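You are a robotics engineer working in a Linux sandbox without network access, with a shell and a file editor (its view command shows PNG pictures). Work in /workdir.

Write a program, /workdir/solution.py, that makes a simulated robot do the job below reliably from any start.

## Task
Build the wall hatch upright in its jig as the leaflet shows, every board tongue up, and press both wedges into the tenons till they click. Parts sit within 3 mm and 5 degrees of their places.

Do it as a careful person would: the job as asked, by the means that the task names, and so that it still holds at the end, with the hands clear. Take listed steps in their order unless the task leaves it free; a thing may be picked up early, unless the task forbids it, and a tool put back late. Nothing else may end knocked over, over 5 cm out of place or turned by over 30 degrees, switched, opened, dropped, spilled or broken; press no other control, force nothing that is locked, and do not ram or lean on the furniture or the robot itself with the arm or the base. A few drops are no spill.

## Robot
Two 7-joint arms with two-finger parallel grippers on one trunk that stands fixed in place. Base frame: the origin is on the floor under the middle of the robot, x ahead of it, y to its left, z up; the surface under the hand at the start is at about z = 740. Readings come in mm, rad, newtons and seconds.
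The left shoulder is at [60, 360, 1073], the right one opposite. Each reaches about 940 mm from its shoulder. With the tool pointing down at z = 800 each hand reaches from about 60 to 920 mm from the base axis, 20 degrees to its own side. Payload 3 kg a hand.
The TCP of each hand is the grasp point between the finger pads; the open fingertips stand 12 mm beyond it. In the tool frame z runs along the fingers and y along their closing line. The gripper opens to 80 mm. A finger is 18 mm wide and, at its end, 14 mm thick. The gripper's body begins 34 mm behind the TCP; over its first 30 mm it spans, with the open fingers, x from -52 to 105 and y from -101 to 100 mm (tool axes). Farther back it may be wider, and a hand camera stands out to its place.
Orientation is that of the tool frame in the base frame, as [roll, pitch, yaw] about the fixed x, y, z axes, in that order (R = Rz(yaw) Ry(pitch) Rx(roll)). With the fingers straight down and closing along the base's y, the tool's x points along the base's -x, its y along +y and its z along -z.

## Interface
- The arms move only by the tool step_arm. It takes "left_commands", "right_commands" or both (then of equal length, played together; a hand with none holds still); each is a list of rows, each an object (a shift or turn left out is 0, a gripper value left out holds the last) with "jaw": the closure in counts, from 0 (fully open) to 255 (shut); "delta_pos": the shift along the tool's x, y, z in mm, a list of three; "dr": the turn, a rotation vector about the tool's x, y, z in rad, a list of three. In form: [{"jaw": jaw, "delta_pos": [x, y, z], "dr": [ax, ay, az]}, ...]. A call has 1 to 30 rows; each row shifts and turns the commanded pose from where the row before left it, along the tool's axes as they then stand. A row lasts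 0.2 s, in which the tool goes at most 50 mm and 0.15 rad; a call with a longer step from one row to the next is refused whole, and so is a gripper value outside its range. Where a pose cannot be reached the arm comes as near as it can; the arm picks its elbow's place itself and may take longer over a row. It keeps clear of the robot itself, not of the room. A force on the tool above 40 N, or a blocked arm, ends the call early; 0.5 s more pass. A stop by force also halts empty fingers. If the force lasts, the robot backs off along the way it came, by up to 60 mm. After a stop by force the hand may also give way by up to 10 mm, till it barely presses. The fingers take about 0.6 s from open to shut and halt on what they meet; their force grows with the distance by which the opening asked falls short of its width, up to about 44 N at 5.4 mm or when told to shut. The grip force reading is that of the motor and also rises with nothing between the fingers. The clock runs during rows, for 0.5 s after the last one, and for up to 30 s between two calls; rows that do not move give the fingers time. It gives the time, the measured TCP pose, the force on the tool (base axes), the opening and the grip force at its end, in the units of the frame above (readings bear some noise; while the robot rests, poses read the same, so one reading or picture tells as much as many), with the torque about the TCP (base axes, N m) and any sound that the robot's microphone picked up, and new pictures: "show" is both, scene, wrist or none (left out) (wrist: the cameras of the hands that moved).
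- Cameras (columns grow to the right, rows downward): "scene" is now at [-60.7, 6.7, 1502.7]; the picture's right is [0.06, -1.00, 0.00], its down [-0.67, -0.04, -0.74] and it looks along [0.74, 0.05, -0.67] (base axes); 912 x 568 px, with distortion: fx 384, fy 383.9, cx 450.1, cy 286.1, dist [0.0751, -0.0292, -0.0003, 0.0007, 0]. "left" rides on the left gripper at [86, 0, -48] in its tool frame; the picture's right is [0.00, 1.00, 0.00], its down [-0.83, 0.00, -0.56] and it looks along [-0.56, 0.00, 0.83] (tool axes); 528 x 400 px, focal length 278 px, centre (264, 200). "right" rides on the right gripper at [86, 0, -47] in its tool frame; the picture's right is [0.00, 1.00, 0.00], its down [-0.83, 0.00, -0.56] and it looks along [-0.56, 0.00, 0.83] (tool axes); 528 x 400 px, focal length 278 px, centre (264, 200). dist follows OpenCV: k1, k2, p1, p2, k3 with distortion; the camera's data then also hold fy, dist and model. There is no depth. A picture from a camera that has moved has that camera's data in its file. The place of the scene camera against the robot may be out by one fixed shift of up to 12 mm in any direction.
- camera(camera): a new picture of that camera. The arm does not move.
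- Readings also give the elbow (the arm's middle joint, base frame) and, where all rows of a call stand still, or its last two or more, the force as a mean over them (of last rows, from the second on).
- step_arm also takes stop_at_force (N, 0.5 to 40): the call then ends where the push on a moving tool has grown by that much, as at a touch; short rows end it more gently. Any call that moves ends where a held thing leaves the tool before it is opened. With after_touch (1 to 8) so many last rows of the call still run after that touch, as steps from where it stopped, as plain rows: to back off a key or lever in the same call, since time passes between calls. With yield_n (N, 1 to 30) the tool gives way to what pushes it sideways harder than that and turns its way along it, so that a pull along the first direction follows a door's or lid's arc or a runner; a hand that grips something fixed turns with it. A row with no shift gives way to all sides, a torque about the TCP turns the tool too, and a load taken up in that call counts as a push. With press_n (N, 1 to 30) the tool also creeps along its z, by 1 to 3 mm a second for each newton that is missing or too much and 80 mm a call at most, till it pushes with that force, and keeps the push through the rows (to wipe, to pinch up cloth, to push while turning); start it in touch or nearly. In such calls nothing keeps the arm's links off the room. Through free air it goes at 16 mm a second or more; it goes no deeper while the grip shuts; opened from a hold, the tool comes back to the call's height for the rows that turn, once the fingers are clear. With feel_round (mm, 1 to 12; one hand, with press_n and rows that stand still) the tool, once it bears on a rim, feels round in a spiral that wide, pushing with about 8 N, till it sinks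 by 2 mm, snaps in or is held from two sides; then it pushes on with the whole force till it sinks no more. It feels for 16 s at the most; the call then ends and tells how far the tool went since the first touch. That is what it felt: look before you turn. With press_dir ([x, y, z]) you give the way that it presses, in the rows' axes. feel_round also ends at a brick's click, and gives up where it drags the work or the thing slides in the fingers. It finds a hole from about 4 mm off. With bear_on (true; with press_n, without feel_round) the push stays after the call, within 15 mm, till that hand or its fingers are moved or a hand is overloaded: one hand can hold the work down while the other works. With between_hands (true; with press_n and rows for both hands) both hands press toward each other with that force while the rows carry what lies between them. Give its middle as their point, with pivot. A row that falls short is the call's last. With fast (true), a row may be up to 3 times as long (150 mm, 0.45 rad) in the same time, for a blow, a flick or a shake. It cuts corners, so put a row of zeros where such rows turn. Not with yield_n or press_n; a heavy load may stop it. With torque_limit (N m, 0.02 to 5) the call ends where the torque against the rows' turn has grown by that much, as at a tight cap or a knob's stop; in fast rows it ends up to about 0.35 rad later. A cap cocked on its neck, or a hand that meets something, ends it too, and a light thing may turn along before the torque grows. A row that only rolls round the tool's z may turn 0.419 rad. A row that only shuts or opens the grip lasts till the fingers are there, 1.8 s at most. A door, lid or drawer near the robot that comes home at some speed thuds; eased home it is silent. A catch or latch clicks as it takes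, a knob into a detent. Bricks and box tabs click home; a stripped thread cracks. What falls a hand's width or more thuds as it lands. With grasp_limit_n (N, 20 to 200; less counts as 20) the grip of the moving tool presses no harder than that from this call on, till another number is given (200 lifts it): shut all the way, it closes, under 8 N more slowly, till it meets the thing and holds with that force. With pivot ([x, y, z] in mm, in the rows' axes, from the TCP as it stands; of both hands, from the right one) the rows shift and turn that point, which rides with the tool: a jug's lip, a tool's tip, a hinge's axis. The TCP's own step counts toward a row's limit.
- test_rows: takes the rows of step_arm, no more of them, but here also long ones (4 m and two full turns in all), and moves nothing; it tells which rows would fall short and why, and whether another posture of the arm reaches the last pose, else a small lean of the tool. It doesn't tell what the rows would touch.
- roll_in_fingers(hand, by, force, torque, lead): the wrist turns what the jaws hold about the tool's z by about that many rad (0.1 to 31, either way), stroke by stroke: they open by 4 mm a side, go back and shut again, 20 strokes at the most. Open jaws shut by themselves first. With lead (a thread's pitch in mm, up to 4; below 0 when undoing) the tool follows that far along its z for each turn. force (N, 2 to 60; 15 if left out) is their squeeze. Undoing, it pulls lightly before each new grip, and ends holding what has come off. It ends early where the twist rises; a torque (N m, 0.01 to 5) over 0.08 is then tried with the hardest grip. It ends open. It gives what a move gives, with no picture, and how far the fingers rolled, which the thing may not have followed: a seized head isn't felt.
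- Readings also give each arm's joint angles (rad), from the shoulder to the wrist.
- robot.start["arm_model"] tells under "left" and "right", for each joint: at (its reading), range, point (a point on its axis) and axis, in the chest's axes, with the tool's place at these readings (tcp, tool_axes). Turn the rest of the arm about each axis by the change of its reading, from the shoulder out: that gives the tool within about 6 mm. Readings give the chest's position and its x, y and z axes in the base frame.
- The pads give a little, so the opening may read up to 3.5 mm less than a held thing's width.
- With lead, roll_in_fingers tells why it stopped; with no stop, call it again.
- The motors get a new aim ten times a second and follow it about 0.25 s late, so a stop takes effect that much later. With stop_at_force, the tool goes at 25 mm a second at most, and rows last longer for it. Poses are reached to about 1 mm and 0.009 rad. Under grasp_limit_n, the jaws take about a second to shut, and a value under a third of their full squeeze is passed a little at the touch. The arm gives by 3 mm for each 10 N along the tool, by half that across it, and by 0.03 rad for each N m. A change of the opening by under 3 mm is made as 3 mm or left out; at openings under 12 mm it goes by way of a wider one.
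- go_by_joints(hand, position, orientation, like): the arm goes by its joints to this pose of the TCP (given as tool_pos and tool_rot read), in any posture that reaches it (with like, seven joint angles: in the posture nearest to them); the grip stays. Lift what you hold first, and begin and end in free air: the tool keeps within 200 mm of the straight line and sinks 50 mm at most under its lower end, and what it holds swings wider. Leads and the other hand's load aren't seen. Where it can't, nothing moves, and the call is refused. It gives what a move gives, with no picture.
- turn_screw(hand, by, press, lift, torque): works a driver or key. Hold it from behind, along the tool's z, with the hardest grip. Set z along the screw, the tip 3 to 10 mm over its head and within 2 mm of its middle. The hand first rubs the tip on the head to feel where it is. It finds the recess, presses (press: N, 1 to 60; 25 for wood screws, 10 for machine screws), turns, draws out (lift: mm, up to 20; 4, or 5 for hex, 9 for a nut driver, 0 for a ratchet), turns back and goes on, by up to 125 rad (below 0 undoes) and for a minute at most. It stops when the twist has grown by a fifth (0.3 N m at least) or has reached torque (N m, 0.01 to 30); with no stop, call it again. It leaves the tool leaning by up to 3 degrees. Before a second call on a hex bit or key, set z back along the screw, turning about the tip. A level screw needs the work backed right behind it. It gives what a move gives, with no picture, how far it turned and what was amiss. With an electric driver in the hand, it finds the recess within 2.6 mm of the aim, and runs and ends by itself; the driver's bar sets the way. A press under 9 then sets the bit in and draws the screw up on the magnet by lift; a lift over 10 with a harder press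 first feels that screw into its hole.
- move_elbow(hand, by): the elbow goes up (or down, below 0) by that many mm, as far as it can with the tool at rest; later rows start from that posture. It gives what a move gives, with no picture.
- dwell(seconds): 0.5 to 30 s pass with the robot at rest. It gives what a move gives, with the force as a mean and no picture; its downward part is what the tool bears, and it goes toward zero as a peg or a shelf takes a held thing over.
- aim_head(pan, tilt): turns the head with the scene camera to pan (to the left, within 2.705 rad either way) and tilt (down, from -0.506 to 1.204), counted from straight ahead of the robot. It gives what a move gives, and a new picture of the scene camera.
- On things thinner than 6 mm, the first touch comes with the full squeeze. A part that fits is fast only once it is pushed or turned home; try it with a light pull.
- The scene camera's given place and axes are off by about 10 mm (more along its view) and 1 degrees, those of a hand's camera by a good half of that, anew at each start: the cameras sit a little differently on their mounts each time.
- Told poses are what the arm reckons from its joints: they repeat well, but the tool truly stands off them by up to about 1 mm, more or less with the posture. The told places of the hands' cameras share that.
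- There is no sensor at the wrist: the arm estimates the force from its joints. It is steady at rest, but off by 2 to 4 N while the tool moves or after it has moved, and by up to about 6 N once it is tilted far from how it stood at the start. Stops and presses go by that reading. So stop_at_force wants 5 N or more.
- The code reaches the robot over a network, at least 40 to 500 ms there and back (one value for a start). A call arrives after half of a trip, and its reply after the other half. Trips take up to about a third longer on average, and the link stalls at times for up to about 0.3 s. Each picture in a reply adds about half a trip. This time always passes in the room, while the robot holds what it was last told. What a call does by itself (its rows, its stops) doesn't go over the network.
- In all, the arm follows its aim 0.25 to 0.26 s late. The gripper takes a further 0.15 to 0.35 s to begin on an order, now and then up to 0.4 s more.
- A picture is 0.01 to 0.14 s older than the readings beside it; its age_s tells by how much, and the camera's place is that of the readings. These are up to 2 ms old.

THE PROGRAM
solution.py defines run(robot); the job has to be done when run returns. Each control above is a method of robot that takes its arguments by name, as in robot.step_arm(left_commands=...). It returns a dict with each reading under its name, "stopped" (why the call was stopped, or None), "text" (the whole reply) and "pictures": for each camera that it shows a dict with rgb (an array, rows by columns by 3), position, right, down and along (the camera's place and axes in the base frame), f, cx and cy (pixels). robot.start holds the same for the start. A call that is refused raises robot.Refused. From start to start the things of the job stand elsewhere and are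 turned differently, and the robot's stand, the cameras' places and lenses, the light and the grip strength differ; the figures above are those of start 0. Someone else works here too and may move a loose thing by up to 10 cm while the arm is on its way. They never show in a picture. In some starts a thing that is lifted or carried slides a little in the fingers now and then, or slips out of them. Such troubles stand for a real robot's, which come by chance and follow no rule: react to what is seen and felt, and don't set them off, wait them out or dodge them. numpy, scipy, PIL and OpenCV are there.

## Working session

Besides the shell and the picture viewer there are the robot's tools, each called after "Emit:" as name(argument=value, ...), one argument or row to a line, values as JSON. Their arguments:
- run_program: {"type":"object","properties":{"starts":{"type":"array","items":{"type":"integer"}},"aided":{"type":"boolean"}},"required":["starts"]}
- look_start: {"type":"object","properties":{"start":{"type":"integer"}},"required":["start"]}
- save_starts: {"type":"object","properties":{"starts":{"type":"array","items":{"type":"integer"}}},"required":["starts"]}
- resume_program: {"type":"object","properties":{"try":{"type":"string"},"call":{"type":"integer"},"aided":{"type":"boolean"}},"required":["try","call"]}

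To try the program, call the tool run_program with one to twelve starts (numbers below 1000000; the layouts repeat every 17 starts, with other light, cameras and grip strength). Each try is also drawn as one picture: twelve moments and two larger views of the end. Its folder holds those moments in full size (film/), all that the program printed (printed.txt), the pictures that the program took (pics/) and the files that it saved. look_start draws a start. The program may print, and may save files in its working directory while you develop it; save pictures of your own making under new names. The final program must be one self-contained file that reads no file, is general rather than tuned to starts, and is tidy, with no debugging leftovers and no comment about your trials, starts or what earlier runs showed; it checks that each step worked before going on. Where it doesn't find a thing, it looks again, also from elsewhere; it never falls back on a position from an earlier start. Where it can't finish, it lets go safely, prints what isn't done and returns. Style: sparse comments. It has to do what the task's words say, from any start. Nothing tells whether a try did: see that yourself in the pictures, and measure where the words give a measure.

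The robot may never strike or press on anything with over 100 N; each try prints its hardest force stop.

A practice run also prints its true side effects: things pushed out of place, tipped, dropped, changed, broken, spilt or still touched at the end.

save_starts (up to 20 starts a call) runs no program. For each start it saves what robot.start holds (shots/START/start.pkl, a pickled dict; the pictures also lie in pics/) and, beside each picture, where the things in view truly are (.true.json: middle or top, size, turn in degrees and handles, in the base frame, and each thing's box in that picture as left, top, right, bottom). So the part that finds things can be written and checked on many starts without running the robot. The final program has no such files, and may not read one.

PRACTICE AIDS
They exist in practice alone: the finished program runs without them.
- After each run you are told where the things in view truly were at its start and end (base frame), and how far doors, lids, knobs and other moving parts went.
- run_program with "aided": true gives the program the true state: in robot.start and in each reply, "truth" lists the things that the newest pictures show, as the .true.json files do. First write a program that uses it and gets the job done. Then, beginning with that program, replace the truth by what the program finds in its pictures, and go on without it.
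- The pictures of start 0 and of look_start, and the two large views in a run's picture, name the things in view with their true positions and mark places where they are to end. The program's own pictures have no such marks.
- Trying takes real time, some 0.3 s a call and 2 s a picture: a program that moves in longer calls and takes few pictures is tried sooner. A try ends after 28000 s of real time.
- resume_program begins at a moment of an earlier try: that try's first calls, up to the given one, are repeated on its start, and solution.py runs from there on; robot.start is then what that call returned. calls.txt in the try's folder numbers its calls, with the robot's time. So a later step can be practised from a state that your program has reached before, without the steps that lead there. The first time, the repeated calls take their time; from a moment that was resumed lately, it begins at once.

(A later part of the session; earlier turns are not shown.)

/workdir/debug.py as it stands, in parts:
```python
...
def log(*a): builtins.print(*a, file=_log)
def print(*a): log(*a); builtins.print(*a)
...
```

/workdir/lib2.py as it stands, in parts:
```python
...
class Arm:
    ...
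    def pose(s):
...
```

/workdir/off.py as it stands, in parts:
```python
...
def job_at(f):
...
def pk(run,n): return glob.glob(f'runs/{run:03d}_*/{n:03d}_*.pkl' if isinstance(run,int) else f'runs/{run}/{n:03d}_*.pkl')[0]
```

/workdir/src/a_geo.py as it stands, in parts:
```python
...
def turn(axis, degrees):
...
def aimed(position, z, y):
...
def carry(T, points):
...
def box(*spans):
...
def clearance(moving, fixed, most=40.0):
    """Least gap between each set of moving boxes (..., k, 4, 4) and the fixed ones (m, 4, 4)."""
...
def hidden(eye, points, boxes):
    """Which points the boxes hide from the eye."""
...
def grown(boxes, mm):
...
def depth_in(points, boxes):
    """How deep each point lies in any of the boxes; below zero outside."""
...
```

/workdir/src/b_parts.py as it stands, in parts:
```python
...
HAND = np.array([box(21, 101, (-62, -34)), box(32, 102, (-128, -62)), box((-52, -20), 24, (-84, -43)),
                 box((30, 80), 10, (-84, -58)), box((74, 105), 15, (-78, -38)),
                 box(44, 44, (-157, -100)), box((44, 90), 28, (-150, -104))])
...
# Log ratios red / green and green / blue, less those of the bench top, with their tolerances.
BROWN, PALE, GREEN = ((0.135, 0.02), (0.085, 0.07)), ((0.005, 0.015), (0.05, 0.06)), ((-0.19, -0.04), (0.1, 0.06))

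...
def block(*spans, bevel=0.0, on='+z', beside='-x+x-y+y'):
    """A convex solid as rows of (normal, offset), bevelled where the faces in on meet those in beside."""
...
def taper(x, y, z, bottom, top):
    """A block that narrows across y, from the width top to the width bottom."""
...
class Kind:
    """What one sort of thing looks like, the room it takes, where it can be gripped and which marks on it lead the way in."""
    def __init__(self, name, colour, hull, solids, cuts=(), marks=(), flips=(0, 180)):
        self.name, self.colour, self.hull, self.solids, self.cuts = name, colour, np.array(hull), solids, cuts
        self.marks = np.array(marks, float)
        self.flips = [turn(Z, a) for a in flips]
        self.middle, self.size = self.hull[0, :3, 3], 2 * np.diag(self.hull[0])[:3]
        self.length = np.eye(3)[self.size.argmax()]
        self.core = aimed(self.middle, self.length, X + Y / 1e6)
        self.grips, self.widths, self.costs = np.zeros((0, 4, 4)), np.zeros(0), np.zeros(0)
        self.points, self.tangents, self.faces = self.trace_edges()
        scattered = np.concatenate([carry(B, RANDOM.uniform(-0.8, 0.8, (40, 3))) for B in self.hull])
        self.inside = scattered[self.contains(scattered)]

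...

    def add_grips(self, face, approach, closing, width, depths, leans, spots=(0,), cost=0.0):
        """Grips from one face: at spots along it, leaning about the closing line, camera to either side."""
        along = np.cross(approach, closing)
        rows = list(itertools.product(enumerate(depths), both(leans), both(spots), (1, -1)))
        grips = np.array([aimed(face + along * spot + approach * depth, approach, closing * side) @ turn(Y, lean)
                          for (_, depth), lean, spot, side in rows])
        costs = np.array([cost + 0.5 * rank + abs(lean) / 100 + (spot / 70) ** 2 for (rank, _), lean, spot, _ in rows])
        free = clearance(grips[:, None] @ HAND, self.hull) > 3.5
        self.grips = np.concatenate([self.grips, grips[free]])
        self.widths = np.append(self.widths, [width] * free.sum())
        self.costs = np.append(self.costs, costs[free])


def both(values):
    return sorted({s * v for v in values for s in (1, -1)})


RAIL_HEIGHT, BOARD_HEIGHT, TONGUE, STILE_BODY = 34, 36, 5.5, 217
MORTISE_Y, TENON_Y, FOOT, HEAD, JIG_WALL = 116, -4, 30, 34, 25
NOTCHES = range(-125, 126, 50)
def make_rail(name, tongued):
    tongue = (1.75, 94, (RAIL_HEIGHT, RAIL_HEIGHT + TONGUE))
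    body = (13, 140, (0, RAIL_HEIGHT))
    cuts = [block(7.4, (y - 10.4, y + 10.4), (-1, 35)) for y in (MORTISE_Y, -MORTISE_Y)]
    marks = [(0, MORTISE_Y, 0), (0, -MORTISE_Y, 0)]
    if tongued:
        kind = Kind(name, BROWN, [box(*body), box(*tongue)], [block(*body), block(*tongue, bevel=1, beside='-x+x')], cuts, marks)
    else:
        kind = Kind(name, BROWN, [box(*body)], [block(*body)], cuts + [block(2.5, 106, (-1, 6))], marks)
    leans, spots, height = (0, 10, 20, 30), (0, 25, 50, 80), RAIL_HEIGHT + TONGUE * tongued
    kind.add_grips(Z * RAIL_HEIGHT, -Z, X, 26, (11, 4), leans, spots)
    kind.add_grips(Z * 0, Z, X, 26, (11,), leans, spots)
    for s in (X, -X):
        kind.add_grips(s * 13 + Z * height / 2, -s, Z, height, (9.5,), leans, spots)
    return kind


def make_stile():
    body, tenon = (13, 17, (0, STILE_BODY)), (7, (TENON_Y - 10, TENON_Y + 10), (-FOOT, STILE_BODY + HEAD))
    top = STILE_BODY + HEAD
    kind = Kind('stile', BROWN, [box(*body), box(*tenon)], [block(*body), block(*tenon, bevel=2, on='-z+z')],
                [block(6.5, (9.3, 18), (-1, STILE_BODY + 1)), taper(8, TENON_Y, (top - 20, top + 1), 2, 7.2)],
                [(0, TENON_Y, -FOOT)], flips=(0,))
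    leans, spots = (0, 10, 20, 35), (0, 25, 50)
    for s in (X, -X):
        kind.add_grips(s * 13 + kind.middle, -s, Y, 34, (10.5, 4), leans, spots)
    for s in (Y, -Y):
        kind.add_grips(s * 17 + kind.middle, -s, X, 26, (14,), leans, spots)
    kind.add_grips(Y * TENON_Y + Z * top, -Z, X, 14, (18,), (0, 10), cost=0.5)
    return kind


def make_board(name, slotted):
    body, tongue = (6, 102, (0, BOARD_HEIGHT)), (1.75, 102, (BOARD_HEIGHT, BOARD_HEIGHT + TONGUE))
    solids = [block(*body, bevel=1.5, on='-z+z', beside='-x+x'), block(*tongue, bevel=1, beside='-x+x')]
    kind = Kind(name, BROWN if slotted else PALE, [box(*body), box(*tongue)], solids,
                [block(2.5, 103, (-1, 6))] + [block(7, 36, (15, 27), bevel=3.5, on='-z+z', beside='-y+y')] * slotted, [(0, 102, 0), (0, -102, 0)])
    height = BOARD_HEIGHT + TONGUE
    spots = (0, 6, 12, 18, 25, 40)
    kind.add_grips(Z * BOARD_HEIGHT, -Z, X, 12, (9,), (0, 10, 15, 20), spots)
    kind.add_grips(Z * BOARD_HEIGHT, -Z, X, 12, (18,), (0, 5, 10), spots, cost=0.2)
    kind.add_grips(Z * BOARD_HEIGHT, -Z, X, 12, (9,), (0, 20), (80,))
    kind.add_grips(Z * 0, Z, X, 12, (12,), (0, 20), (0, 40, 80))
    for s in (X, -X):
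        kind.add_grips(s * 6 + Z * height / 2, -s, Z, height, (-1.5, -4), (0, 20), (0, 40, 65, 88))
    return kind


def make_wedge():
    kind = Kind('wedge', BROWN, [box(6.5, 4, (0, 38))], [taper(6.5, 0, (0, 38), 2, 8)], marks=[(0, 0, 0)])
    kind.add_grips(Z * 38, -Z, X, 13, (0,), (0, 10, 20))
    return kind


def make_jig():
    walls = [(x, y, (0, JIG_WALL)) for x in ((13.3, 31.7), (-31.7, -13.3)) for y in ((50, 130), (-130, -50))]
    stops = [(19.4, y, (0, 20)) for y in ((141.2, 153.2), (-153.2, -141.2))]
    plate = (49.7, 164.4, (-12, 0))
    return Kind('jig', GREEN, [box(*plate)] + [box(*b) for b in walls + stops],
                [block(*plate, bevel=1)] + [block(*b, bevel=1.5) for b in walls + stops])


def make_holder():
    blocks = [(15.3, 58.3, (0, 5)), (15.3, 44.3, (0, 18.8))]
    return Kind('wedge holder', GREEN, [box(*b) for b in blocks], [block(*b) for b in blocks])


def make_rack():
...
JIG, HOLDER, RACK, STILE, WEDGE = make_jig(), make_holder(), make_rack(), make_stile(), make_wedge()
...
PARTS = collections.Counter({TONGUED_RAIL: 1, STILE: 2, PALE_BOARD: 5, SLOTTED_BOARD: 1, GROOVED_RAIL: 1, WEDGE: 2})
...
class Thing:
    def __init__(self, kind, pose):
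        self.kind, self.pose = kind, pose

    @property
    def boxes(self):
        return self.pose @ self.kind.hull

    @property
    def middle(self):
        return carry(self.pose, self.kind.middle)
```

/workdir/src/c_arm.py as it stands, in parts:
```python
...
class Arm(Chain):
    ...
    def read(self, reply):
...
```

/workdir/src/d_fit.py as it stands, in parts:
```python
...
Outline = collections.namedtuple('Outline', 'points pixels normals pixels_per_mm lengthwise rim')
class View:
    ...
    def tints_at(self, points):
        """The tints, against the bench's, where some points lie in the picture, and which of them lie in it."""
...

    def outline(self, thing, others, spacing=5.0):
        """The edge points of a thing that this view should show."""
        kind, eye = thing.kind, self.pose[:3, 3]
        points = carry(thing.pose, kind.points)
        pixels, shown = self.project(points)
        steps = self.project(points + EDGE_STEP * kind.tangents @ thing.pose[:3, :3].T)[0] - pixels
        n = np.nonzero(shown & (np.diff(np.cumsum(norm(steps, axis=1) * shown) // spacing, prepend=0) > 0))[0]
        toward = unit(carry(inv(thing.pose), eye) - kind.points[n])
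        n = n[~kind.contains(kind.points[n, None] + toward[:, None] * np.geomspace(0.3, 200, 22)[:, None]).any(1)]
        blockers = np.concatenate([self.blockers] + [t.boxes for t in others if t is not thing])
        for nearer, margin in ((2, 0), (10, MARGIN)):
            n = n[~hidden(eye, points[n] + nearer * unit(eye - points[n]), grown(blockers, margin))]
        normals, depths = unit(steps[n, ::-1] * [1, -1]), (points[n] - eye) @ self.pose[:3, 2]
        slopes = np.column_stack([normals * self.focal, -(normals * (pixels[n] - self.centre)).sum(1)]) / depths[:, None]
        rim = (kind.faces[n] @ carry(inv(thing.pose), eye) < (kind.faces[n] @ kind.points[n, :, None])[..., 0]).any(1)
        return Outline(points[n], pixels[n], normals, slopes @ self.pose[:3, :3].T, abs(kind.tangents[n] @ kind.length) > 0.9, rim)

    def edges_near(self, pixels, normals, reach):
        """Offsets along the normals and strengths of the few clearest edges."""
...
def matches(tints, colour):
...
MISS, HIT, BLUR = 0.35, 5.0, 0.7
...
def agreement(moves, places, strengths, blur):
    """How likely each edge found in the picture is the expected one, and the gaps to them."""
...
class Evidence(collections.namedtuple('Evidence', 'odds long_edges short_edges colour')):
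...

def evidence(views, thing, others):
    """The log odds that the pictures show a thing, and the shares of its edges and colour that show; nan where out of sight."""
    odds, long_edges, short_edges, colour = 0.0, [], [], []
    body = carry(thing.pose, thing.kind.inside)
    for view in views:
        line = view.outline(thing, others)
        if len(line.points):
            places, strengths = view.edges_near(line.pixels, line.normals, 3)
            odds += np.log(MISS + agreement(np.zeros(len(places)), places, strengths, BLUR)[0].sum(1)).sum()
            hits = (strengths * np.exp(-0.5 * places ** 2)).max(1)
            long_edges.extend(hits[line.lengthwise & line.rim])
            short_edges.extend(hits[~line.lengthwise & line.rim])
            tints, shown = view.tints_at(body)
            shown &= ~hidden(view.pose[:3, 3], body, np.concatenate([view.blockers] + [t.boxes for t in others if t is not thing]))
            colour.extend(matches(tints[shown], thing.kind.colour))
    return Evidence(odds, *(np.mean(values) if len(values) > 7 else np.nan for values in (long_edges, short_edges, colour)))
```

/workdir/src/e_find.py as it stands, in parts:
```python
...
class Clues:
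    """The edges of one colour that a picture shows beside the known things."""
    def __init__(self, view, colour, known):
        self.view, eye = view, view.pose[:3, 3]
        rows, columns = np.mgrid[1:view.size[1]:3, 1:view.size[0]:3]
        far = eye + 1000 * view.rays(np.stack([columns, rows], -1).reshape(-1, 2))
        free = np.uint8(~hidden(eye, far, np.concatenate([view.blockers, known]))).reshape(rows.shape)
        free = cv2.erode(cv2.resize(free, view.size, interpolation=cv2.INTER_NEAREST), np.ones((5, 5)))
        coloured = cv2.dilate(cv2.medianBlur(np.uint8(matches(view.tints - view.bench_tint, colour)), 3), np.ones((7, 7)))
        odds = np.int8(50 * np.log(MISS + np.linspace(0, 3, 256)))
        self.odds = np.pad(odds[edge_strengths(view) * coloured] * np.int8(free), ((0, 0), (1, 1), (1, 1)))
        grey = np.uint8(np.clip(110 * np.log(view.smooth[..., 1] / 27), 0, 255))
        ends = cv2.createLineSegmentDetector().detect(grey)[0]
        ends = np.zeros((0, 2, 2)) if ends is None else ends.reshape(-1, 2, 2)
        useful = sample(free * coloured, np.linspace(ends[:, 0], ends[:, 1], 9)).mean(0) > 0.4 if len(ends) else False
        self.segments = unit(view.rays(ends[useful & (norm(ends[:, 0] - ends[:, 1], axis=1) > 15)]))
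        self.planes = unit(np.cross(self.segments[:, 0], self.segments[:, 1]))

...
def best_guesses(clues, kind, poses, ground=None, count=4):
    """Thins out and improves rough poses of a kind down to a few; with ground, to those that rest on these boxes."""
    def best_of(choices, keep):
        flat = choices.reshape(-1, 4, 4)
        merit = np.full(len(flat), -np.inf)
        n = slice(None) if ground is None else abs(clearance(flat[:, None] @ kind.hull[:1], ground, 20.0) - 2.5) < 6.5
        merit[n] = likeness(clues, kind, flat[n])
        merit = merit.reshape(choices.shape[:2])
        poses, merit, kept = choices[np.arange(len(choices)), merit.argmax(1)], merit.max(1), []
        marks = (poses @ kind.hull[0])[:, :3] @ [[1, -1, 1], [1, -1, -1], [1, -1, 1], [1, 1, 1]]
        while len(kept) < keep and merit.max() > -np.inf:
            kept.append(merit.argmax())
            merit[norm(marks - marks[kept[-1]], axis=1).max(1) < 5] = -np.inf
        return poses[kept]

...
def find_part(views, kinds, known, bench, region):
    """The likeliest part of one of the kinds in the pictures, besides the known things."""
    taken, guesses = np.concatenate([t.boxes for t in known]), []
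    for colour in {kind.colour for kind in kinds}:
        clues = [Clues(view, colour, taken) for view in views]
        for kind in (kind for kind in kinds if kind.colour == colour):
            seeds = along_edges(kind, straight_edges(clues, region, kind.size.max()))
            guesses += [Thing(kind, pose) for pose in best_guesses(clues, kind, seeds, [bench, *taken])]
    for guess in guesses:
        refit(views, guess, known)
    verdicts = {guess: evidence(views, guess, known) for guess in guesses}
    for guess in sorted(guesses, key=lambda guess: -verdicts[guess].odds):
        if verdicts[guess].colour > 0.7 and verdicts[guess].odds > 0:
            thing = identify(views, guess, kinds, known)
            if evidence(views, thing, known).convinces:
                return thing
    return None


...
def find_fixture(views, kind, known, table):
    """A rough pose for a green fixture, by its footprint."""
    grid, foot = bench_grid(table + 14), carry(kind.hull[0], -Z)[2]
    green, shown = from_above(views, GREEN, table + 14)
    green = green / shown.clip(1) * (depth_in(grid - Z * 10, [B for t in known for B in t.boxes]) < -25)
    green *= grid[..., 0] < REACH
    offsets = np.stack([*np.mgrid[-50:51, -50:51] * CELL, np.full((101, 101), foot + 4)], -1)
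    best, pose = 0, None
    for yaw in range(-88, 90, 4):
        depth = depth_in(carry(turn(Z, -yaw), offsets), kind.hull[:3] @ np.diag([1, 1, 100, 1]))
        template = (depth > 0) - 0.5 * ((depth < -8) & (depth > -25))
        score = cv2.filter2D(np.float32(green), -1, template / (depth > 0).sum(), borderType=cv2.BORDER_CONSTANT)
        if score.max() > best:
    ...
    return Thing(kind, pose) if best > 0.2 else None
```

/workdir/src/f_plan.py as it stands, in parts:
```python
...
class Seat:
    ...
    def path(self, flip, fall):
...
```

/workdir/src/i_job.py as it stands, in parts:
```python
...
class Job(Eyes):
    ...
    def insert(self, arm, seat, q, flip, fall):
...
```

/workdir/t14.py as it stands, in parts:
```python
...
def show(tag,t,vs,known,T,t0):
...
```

```bash
cd /workdir && grep -h "PLACED" runs/020_*/log.txt | sed 's/cpu.*//' | sort | awk '{printf "%s | ", $0; if (NR%2==0) print ""}' | sed 's/PLACED //g; s/  */ /g' | head -50; grep -c press_home runs/020_*/log.txt; python - <<'E'
from off import *
J=job_at(pk('020_start4',490) if glob.glob('runs/020_start4/490_*') else sorted(glob.glob('runs/020_start4/4*.pkl'))[-1])
print(J.front,J.table,[ (round(b[0,3]-b[0,0]),round(b[1,3])) for b in J.unexplored])
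for k in PARTS: print(k.name,len(k.grips))
E
```

```text
board 1 [ 0.1 0.1 0.1 0.2 -0.2 -180. ] | board 1 [ -0.5 0.1 0.5 0.3 0.1 -179.9] | 
board 1 [ -0.7 -0.3 -0.4 -0.1 -0.1 -179.8] | board 1 [ -0.8 -0.2 0.3 0.1 0.2 -179.8] | 
board 1 [ -1.3 -0.1 0.3 -0.8 -0.3 -179.8] | board 1 [ 0.4 -0.5 0.7 0. 0.2 179.9] | 
board 1 [ -0.5 -0.1 0.6 0.3 0.6 180. ] | board 1 [ -0.8 -0. -0.4 -0.2 0.4 179.8] | 
board 2 [ 0.2 -0. 1.2 0.6 -0.3 -179.9] | board 2 [ -0.2 -0. -0.8 0.6 0.1 -179.9] | 
board 2 [ -0.2 -0.1 0.6 0.6 -0.1 -179.9] | board 2 [ -0.7 0.1 0.1 0.2 0.1 -179.8] | 
board 2 [ -0.2 -0.1 -0.7 0.3 0.2 179.8] | board 2 [ -1.3 -0.3 0.1 2.4 0.1 180. ] | 
board 2 [ 0. -0. 0.8 -0.1 -0.3 -0.2] | board 2 [ 0.1 -0. -0.1 0.2 0.3 0. ] | 
board 3 [ -0. -0.4 1.1 0.5 0.2 -179.5] | board 3 [ -0.3 -0.1 -1.6 -0.4 -0.1 -179.9] | 
board 3 [ -0.7 -0. 1. 0.8 0.3 -179.8] | board 3 [ 1.3 -0. -1.5 0.6 1. 178.8] | 
board 3 [ -0. 0.3 0.3 -0.2 0.2 179.8] | board 3 [ -0.2 0.2 -0. -0.5 0.2 179.9] | 
board 3 [ -0.2 -0.3 -0.1 -0.2 0.1 179.8] | board 3 [ -0.4 -0.3 0.3 3.4 0.4 179.9] | 
board 4 [ -0.7 -0.1 0.6 -0.1 -0.2 -179.9] | board 4 [ 0.5 0.1 -0. 0.2 0. 0. ] | 
board 4 [-0. 0.2 -0.6 -0. 0.2 0.1] | board 4 [-0.2 0.1 -0.6 -0. 0.3 -0.1] | 
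board 4 [-0.2 0.3 0.5 -0.1 0.4 -0. ] | board 4 [-0.5 0.8 1.5 -0.1 0. 0.2] | 
board 4 [-0.8 0.2 0.1 -0.2 0.6 0.2] | board 5 [ 0.2 -2. 0.1 -0.4 -0.2 -179.9] | 
board 5 [ -0.6 -2.2 -0.1 -1.8 -0. -179.6] | board 5 [ 0.3 -0.5 0.2 1. 0.2 179.9] | 
board 5 [ -0. -0.2 0. 0.7 0.3 180. ] | board 5 [ -0.1 -1.6 -0. 1.3 0.2 179.7] | 
board 5 [ -0.7 -0.5 0.9 -0.1 0.3 180. ] | board 5 [ -1.5 -0.2 0.6 -0.3 -0. 179.9] | 
board 6 [ -0.4 -0.6 -0.2 0.5 -0.1 -179.7] | board 6 [ 0.1 0.4 -0.5 -0.2 -0.1 -0.5] | 
board 6 [ 0.2 -0.1 -0. 0.1 0.1 -0.1] | board 6 [-0. 0.2 -0.3 -0.2 0. -0.2] | 
board 6 [-0.1 0. -0.3 -0. 0.1 0.1] | board 6 [-0.5 0.3 -0. 0. 0.3 0.2] | 
board 6 [-0.7 0. -0.4 -0.3 1.1 0. ] | bottom rail [ 0.3 -0.5 -0.7 -0.1 0.1 179.9] | 
bottom rail [ 0.6 0.3 -0.4 0.3 -0.3 179.9] | bottom rail [ -0. 0.4 -0.4 0.2 -0.1 179.7] | 
bottom rail [ 0. -0.2 -0.7 -0.1 0.1 -0.3] | bottom rail [ 0.1 -0.3 -1. 0. 0.1 -0. ] | 
bottom rail [ 0.2 -0.3 -1.1 0. 0.1 -0. ] | bottom rail [ 0.4 0.6 -0.6 0.1 -0.6 0. ] | 
bottom rail [ 0.7 0.6 -1. 0.2 -0.1 -0.1] | left stile [ 0.1 0.7 -0.4 0.5 -0.3 0.2] | 
left stile [ 0.3 0. -0.2 0.1 -0.2 0.2] | left stile [-0. 0.1 -1.4 0.1 0.1 0.2] | 
left stile [-0.1 0. -0.3 0.1 -0.1 0. ] | left stile [-0.2 -0.2 -0.4 0.1 -0.1 0.1] | 
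left stile [-0.2 -0.5 -0.9 -0.1 0.3 0.1] | left stile [-0.3 0.1 -0.9 0.2 -0.1 -0.1] | 
left stile [-0.3 0.1 -1. -0.1 0. 0. ] | left wedge [ 0.1 -0. 0.1 0. 0.3 -0. ] | 
left wedge [ 0.2 0. -0.4 -0.1 0.1 0.2] | left wedge [ 0.3 -0.2 -0.4 -0.2 0.1 0.5] | 
left wedge [ 0.4 -0.4 -0.2 -0.2 0.2 -0.1] | left wedge [-0.4 0.3 -0.1 0.4 0.1 0. ] | 
left wedge [-0.4 -0.1 0.2 -0.3 0.2 -0.1] | right stile [ 0.3 -0.4 0.7 0. 0.2 -0.2] | 
right stile [ 0.7 0.4 0.8 -0.3 0.2 -0.1] | right stile [ 0.7 -0.2 0.5 0.3 0.3 -0. ] | 
right stile [ 0.9 0.4 -0.6 -0.1 0.4 -0.1] | right stile [-0.2 0.2 0.9 0. -0. 0. ] | 
right stile [-0.2 0.6 0.7 -0.1 0.1 -0.4] | right stile [-0.2 -0. 0.7 -0.1 -0.1 0.6] | 
right stile [-0.7 0.3 0.3 -0. -0.2 -0.2] | right wedge [ 0. 0.2 -0.5 0.2 -0.1 -0.2] | 
right wedge [ 0. 0.3 -0.5 0.1 -0.1 -0.3] | right wedge [ 0. -0.2 0.9 -0.2 0.2 -0.1] | 
right wedge [ 0.3 0. -0.8 -0.2 -0.1 0.2] | right wedge [ 0.4 -0.3 -0.5 -0.4 0. 0.4] | 
right wedge [-0.4 0. 0.2 0.3 0.1 0.2] | top rail [ 0.3 -0.4 -0.7 -1.3 0.2 -179.5] | 
top rail [ 0.5 -0.5 -0.9 1.6 0.5 -179.7] | top rail [ 1.1 -0.4 -0.6 0. -0.2 -179.4] | 
top rail [ 1.4 0.4 -0.2 -0.3 0.5 -179.8] | top rail [ 1.5 0.6 -1.3 0.3 -0.2 -179.7] | 
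top rail [ -0.2 -0.1 -0.2 -1.2 -0. -179.9] | top rail [-0.2 0.7 0.5 0.1 -0.5 -0.1] | 
runs/020_start0/log.txt:0
runs/020_start10/log.txt:2
runs/020_start2/log.txt:2
runs/020_start3/log.txt:0
runs/020_start4/log.txt:0
runs/020_start5/log.txt:0
runs/020_start6/log.txt:0
runs/020_start8/log.txt:0
612.0 741.2565944681877 [(888, -750), (888, -650), (1116, -550), (1248, -450), (1248, -350), (1248, -250), (1248, -150), (1248, -50), (1248, 50), (960, 150), (956, 250), (952, 350), (948, 450), (952, 550), (888, 650), (888, 750)]
tongued rail 302
stile 258
pale board 398
slotted board 398
grooved rail 318
wedge 10
```

```bash
cd /workdir && cp -r src src_bak3 && python - <<'E'
import re
def sub(f, a, b, n=1):
    s=open(f).read(); assert s.count(a)>=1, (f,a); assert n!=1 or s.count(a)==1,(f,a,s.count(a)); open(f,'w').write(s.replace(a,b))
f='src/b_parts.py'
sub(f,"""BROWN, PALE, GREEN = ((0.135, 0.02), (0.085, 0.07)), ((0.005, 0.015), (0.05, 0.06)), ((-0.19, -0.04), (0.1, 0.06))""",
"""BROWN = (0.165, 0.035), (0.115, 0.1)
PALE = (0.005, 0.015), (0.05, 0.06)
GREEN = (-0.19, -0.04), (0.1, 0.06)""")
sub(f,"""        self.grips, self.widths, self.costs = np.zeros((0, 4, 4)), np.zeros(0), np.zeros(0)
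""","""        self.grips = np.zeros((0, 4, 4))
        self.widths, self.depths, self.costs = np.zeros((3, 0))
""")
s=open(f).read()
a=s.index("    def add_grips("); b=s.index("def both(")
s=s[:a]+'''    def add_grips(self, face, approach, closing, width, depths, leans, spots=(0,), cost=0.0):
        """Grips from one face, the fingertips so deep past it: at spots along it, leaning about the closing line."""
        rows = list(itertools.product(depths, both(leans), both(spots), (1, -1)))
        grips = np.array([aimed(face + np.cross(approach, closing) * spot + approach * (depth - tip_depth(lean)),
                                approach, closing * side) @ turn(Y, lean) for depth, lean, spot, side in rows])
        costs = np.array([cost + 0.5 * depths.index(depth) + abs(lean) / 100 + (spot / 70) ** 2
                          for depth, lean, spot, _ in rows])
        free = clearance(grips[:, None] @ HAND, self.hull) > 3.5
        self.grips = np.concatenate([self.grips, grips[free]])
        self.widths = np.append(self.widths, [width] * free.sum())
        self.depths = np.append(self.depths, np.array(rows)[free, 0])
        self.costs = np.append(self.costs, costs[free])


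def tip_depth(lean):
    return 12 * np.cos(np.radians(lean)) + 9 * abs(np.sin(np.radians(lean)))


'''+s[b:]
open(f,'w').write(s)
sub(f,"116, -4, 30, 34, 25","116, -4, 30, 34, 25.7")
sub(f,"""    kind.add_grips(Z * RAIL_HEIGHT, -Z, X, 26, (11, 4), leans, spots)
    kind.add_grips(Z * 0, Z, X, 26, (11,), leans, spots)
    for s in (X, -X):
        kind.add_grips(s * 13 + Z * height / 2, -s, Z, height, (9.5,), leans, spots)
""","""    kind.add_grips(Z * RAIL_HEIGHT, -Z, X, 26, (24, 17), leans, spots)
    kind.add_grips(Z * RAIL_HEIGHT, -Z, X, 26, (11,), (0, 20), (0, 40), cost=2)
    kind.add_grips(Z * 0, Z, X, 26, (23, 13), (0, 15, 30), (0, 40, 80))
    for s in (X, -X):
        kind.add_grips(s * 13 + Z * height / 2, -s, Z, height, (22,), (0, 15, 30), (0, 40, 80))
""")
sub(f,"""        kind.add_grips(s * 13 + kind.middle, -s, Y, 34, (10.5, 4), leans, spots)
    for s in (Y, -Y):
        kind.add_grips(s * 17 + kind.middle, -s, X, 26, (14,), leans, spots)
    kind.add_grips(Y * TENON_Y + Z * top, -Z, X, 14, (18,), (0, 10), cost=0.5)
""","""        kind.add_grips(s * 13 + kind.middle, -s, Y, 34, (22.5, 17), leans, spots)
    for s in (Y, -Y):
        kind.add_grips(s * 17 + kind.middle, -s, X, 26, (27,), leans, spots)
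        kind.add_grips(s * 17 + kind.middle, -s, X, 26, (15,), (0, 20), (0, 40), cost=1.5)
    kind.add_grips(Y * TENON_Y + Z * top, -Z, X, 14, (30,), (0, 10), cost=0.5)
""")
s=open(f).read()
a=s.index("def make_board("); b=s.index("def make_holder(")
s=s[:a]+'''def make_board(name, slotted):
    body, tongue = (6, 102, (0, BOARD_HEIGHT)), (1.75, 102, (BOARD_HEIGHT, BOARD_HEIGHT + TONGUE))
    solids = [block(*body, bevel=1.5, on='-z+z', beside='-x+x'), block(*tongue, bevel=1, beside='-x+x')]
    cuts = [block(2.5, 103, (-1, 6))] + [block(7, 36, (15, 27), bevel=3.5, on='-z+z', beside='-y+y')] * slotted
    kind = Kind(name, BROWN if slotted else PALE, [box(*body), box(*tongue)], solids, cuts, [Y * 102, -Y * 102])
    height, spots = BOARD_HEIGHT + TONGUE, (0, 6, 12, 18, 25, 40)
    kind.add_grips(Z * BOARD_HEIGHT, -Z, X, 12, (22,), (0, 10, 15, 20), spots)
    kind.add_grips(Z * BOARD_HEIGHT, -Z, X, 12, (31,), (0, 5, 10), spots, cost=0.2)
    kind.add_grips(Z * BOARD_HEIGHT, -Z, X, 12, (22,), (0, 20), (80,))
    kind.add_grips(Z * BOARD_HEIGHT, -Z, X, 12, (11,), (0, 20), (0, 25, 70), cost=2)
    kind.add_grips(Z * 0, Z, X, 12, (24, 12), (0, 20), (0, 40, 80))
    for s in (X, -X):
        kind.add_grips(s * 6 + Z * height / 2, -s, Z, height, (16, 10, 8), (0, 25), (0, 40, 70))
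    return kind


def make_wedge():
    kind = Kind('wedge', BROWN, [box(6.5, 4, (0, 38))], [taper(6.5, 0, (0, 38), 2, 8)], marks=[(0, 0, 0)])
    kind.add_grips(Z * 38, -Z, X, 13, (12,), (0, 10, 20))
    for s in (1, -1):
        flank = turn(X, -4.5 * s)[:3, 1] * s
        kind.add_grips(Y * 3.3 * s + Z * 29, -flank, X, 13, (12, 5.5, 4.5, 3.5), (0, 10, 20))
        kind.add_grips(X * 6.5 * s + Z * 29, -X * s, Y, 7.5, (11, 8), (0, 15, 30), cost=0.5)
    return kind


def make_jig():
    walls = [(x, y, (0, JIG_WALL)) for x in ((13.8, 32), (-32, -13.8)) for y in ((50, 130), (-130, -50))]
    stops = [(19.4, y, (0, 20)) for y in ((141.2, 152.8), (-152.8, -141.2))]
    plate = (50, 165, (-12, 0))
    return Kind('jig', GREEN, [box(*plate)] + [box(*b) for b in walls + stops],
                [block(*plate, bevel=1)] + [block(*b, bevel=1.5) for b in walls + stops])


'''+s[b:]
open(f,'w').write(s)

f='src/d_fit.py'
sub(f,"""    def outline(self, thing, others, spacing=5.0):
        \"\"\"The edge points of a thing that this view should show.\"\"\"
""","""    def outline(self, thing, others, spacing=5.0):
        \"\"\"The edge points of a thing that this view should show, so many pixels apart.\"\"\"
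""")
s=open(f).read()
a=s.index("def evidence(")
s=s[:a]+'''def evidence(views, thing, others):
    """The log odds that the pictures show a thing, and the shares of its edges and colour that show (nan: out of sight)."""
    odds, long_edges, short_edges, colour = 0.0, [], [], []
    body, taken = carry(thing.pose, thing.kind.inside), boxes_of(t for t in others if t is not thing)
    for view in views:
        line = view.outline(thing, others)
        line = Outline(*(column[depth_in(line.points, taken) < -1.5] for column in line))
        if len(line.points):
            places, strengths = view.edges_near(line.pixels, line.normals, 3)
            odds += np.log(MISS + agreement(np.zeros(len(places)), places, strengths, BLUR)[0].sum(1)).sum()
            hits = (strengths * np.exp(-0.5 * places ** 2)).max(1)
            long_edges.extend(hits[line.lengthwise & line.rim])
            short_edges.extend(hits[~line.lengthwise & line.rim])
            tints, shown = view.tints_at(body)
            shown &= ~hidden(view.pose[:3, 3], body, np.concatenate([view.blockers, taken]))
            colour.extend(matches(tints[shown], thing.kind.colour))
    return Evidence(odds, *(np.mean(shares) if len(shares) > 7 else np.nan for shares in (long_edges, short_edges, colour)))
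'''
open(f,'w').write(s)
sub(f,"""        blockers = np.concatenate([self.blockers] + [t.boxes for t in others if t is not thing])
""","""        blockers = np.concatenate([self.blockers, boxes_of(t for t in others if t is not thing)])
""")
sub(f,"""    @property
    def convinces(self):
        return self.odds > 10 and not self.speaks_against
""","""    @property
    def convinces(self):
        return self.odds > 10 and not self.speaks_against

    @property
    def refutes(self):
        return self.long_edges < 0.25 or self.colour < 0.5 and self.long_edges < 0.5
""")
open('src/b_parts.py','a').write('''

def boxes_of(things):
    return np.concatenate([HAND[:0], *(thing.boxes for thing in things)])
''')

f='src/e_find.py'
sub(f,"""        free = np.uint8(~hidden(eye, far, np.concatenate([view.blockers, known]))).reshape(rows.shape)
        free = cv2.erode(cv2.resize(free, view.size, interpolation=cv2.INTER_NEAREST), np.ones((5, 5)))
""","""        free = np.uint8(~hidden(eye, far, view.blockers)).reshape(rows.shape)
        free = cv2.resize(free, view.size, interpolation=cv2.INTER_NEAREST)
        for thing in known:
            free[tuple(np.int32(view.outline(thing, known, 1).pixels + 0.5).T[::-1])] = 0
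        free = cv2.erode(free, np.ones((5, 5)))
""")
sub(f,"""    taken, guesses = np.concatenate([t.boxes for t in known]), []
    for colour in {kind.colour for kind in kinds}:
        clues = [Clues(view, colour, taken) for view in views]
""","""    ground, guesses = [bench, *grown(boxes_of(known), -2)], []
    for colour in {kind.colour for kind in kinds}:
        clues = [Clues(view, colour, known) for view in views]
""")
sub(f,"best_guesses(clues, kind, seeds, [bench, *taken])","best_guesses(clues, kind, seeds, ground)")
sub(f,"ground, 20.0) - 2.5) < 6.5","ground, 20.0) - 1.5) < 7.5")
sub(f,"depth_in(grid - Z * 10, [B for t in known for B in t.boxes])","depth_in(grid - Z * 10, boxes_of(known))")
E
python - <<'E'
import sys; sys.path.insert(0,'/workdir')
import os; os.chdir('/workdir')
from off import *
for k in PARTS: print(k.name,len(k.grips))
# check wedge flank normal
body=WEDGE.solids[0]; print(body[-2:], turn(X,-4.5)[:3,1], -turn(X,4.5)[:3,1])
E
```

```text
tongued rail 286
stile 288
pale board 436
slotted board 436
grooved rail 292
wedge 130
[[ 0.   -1.   -0.08 -1.  ]
 [ 0.    1.   -0.08 -1.  ]] [ 0.    1.   -0.08] [-0.   -1.   -0.08]
```

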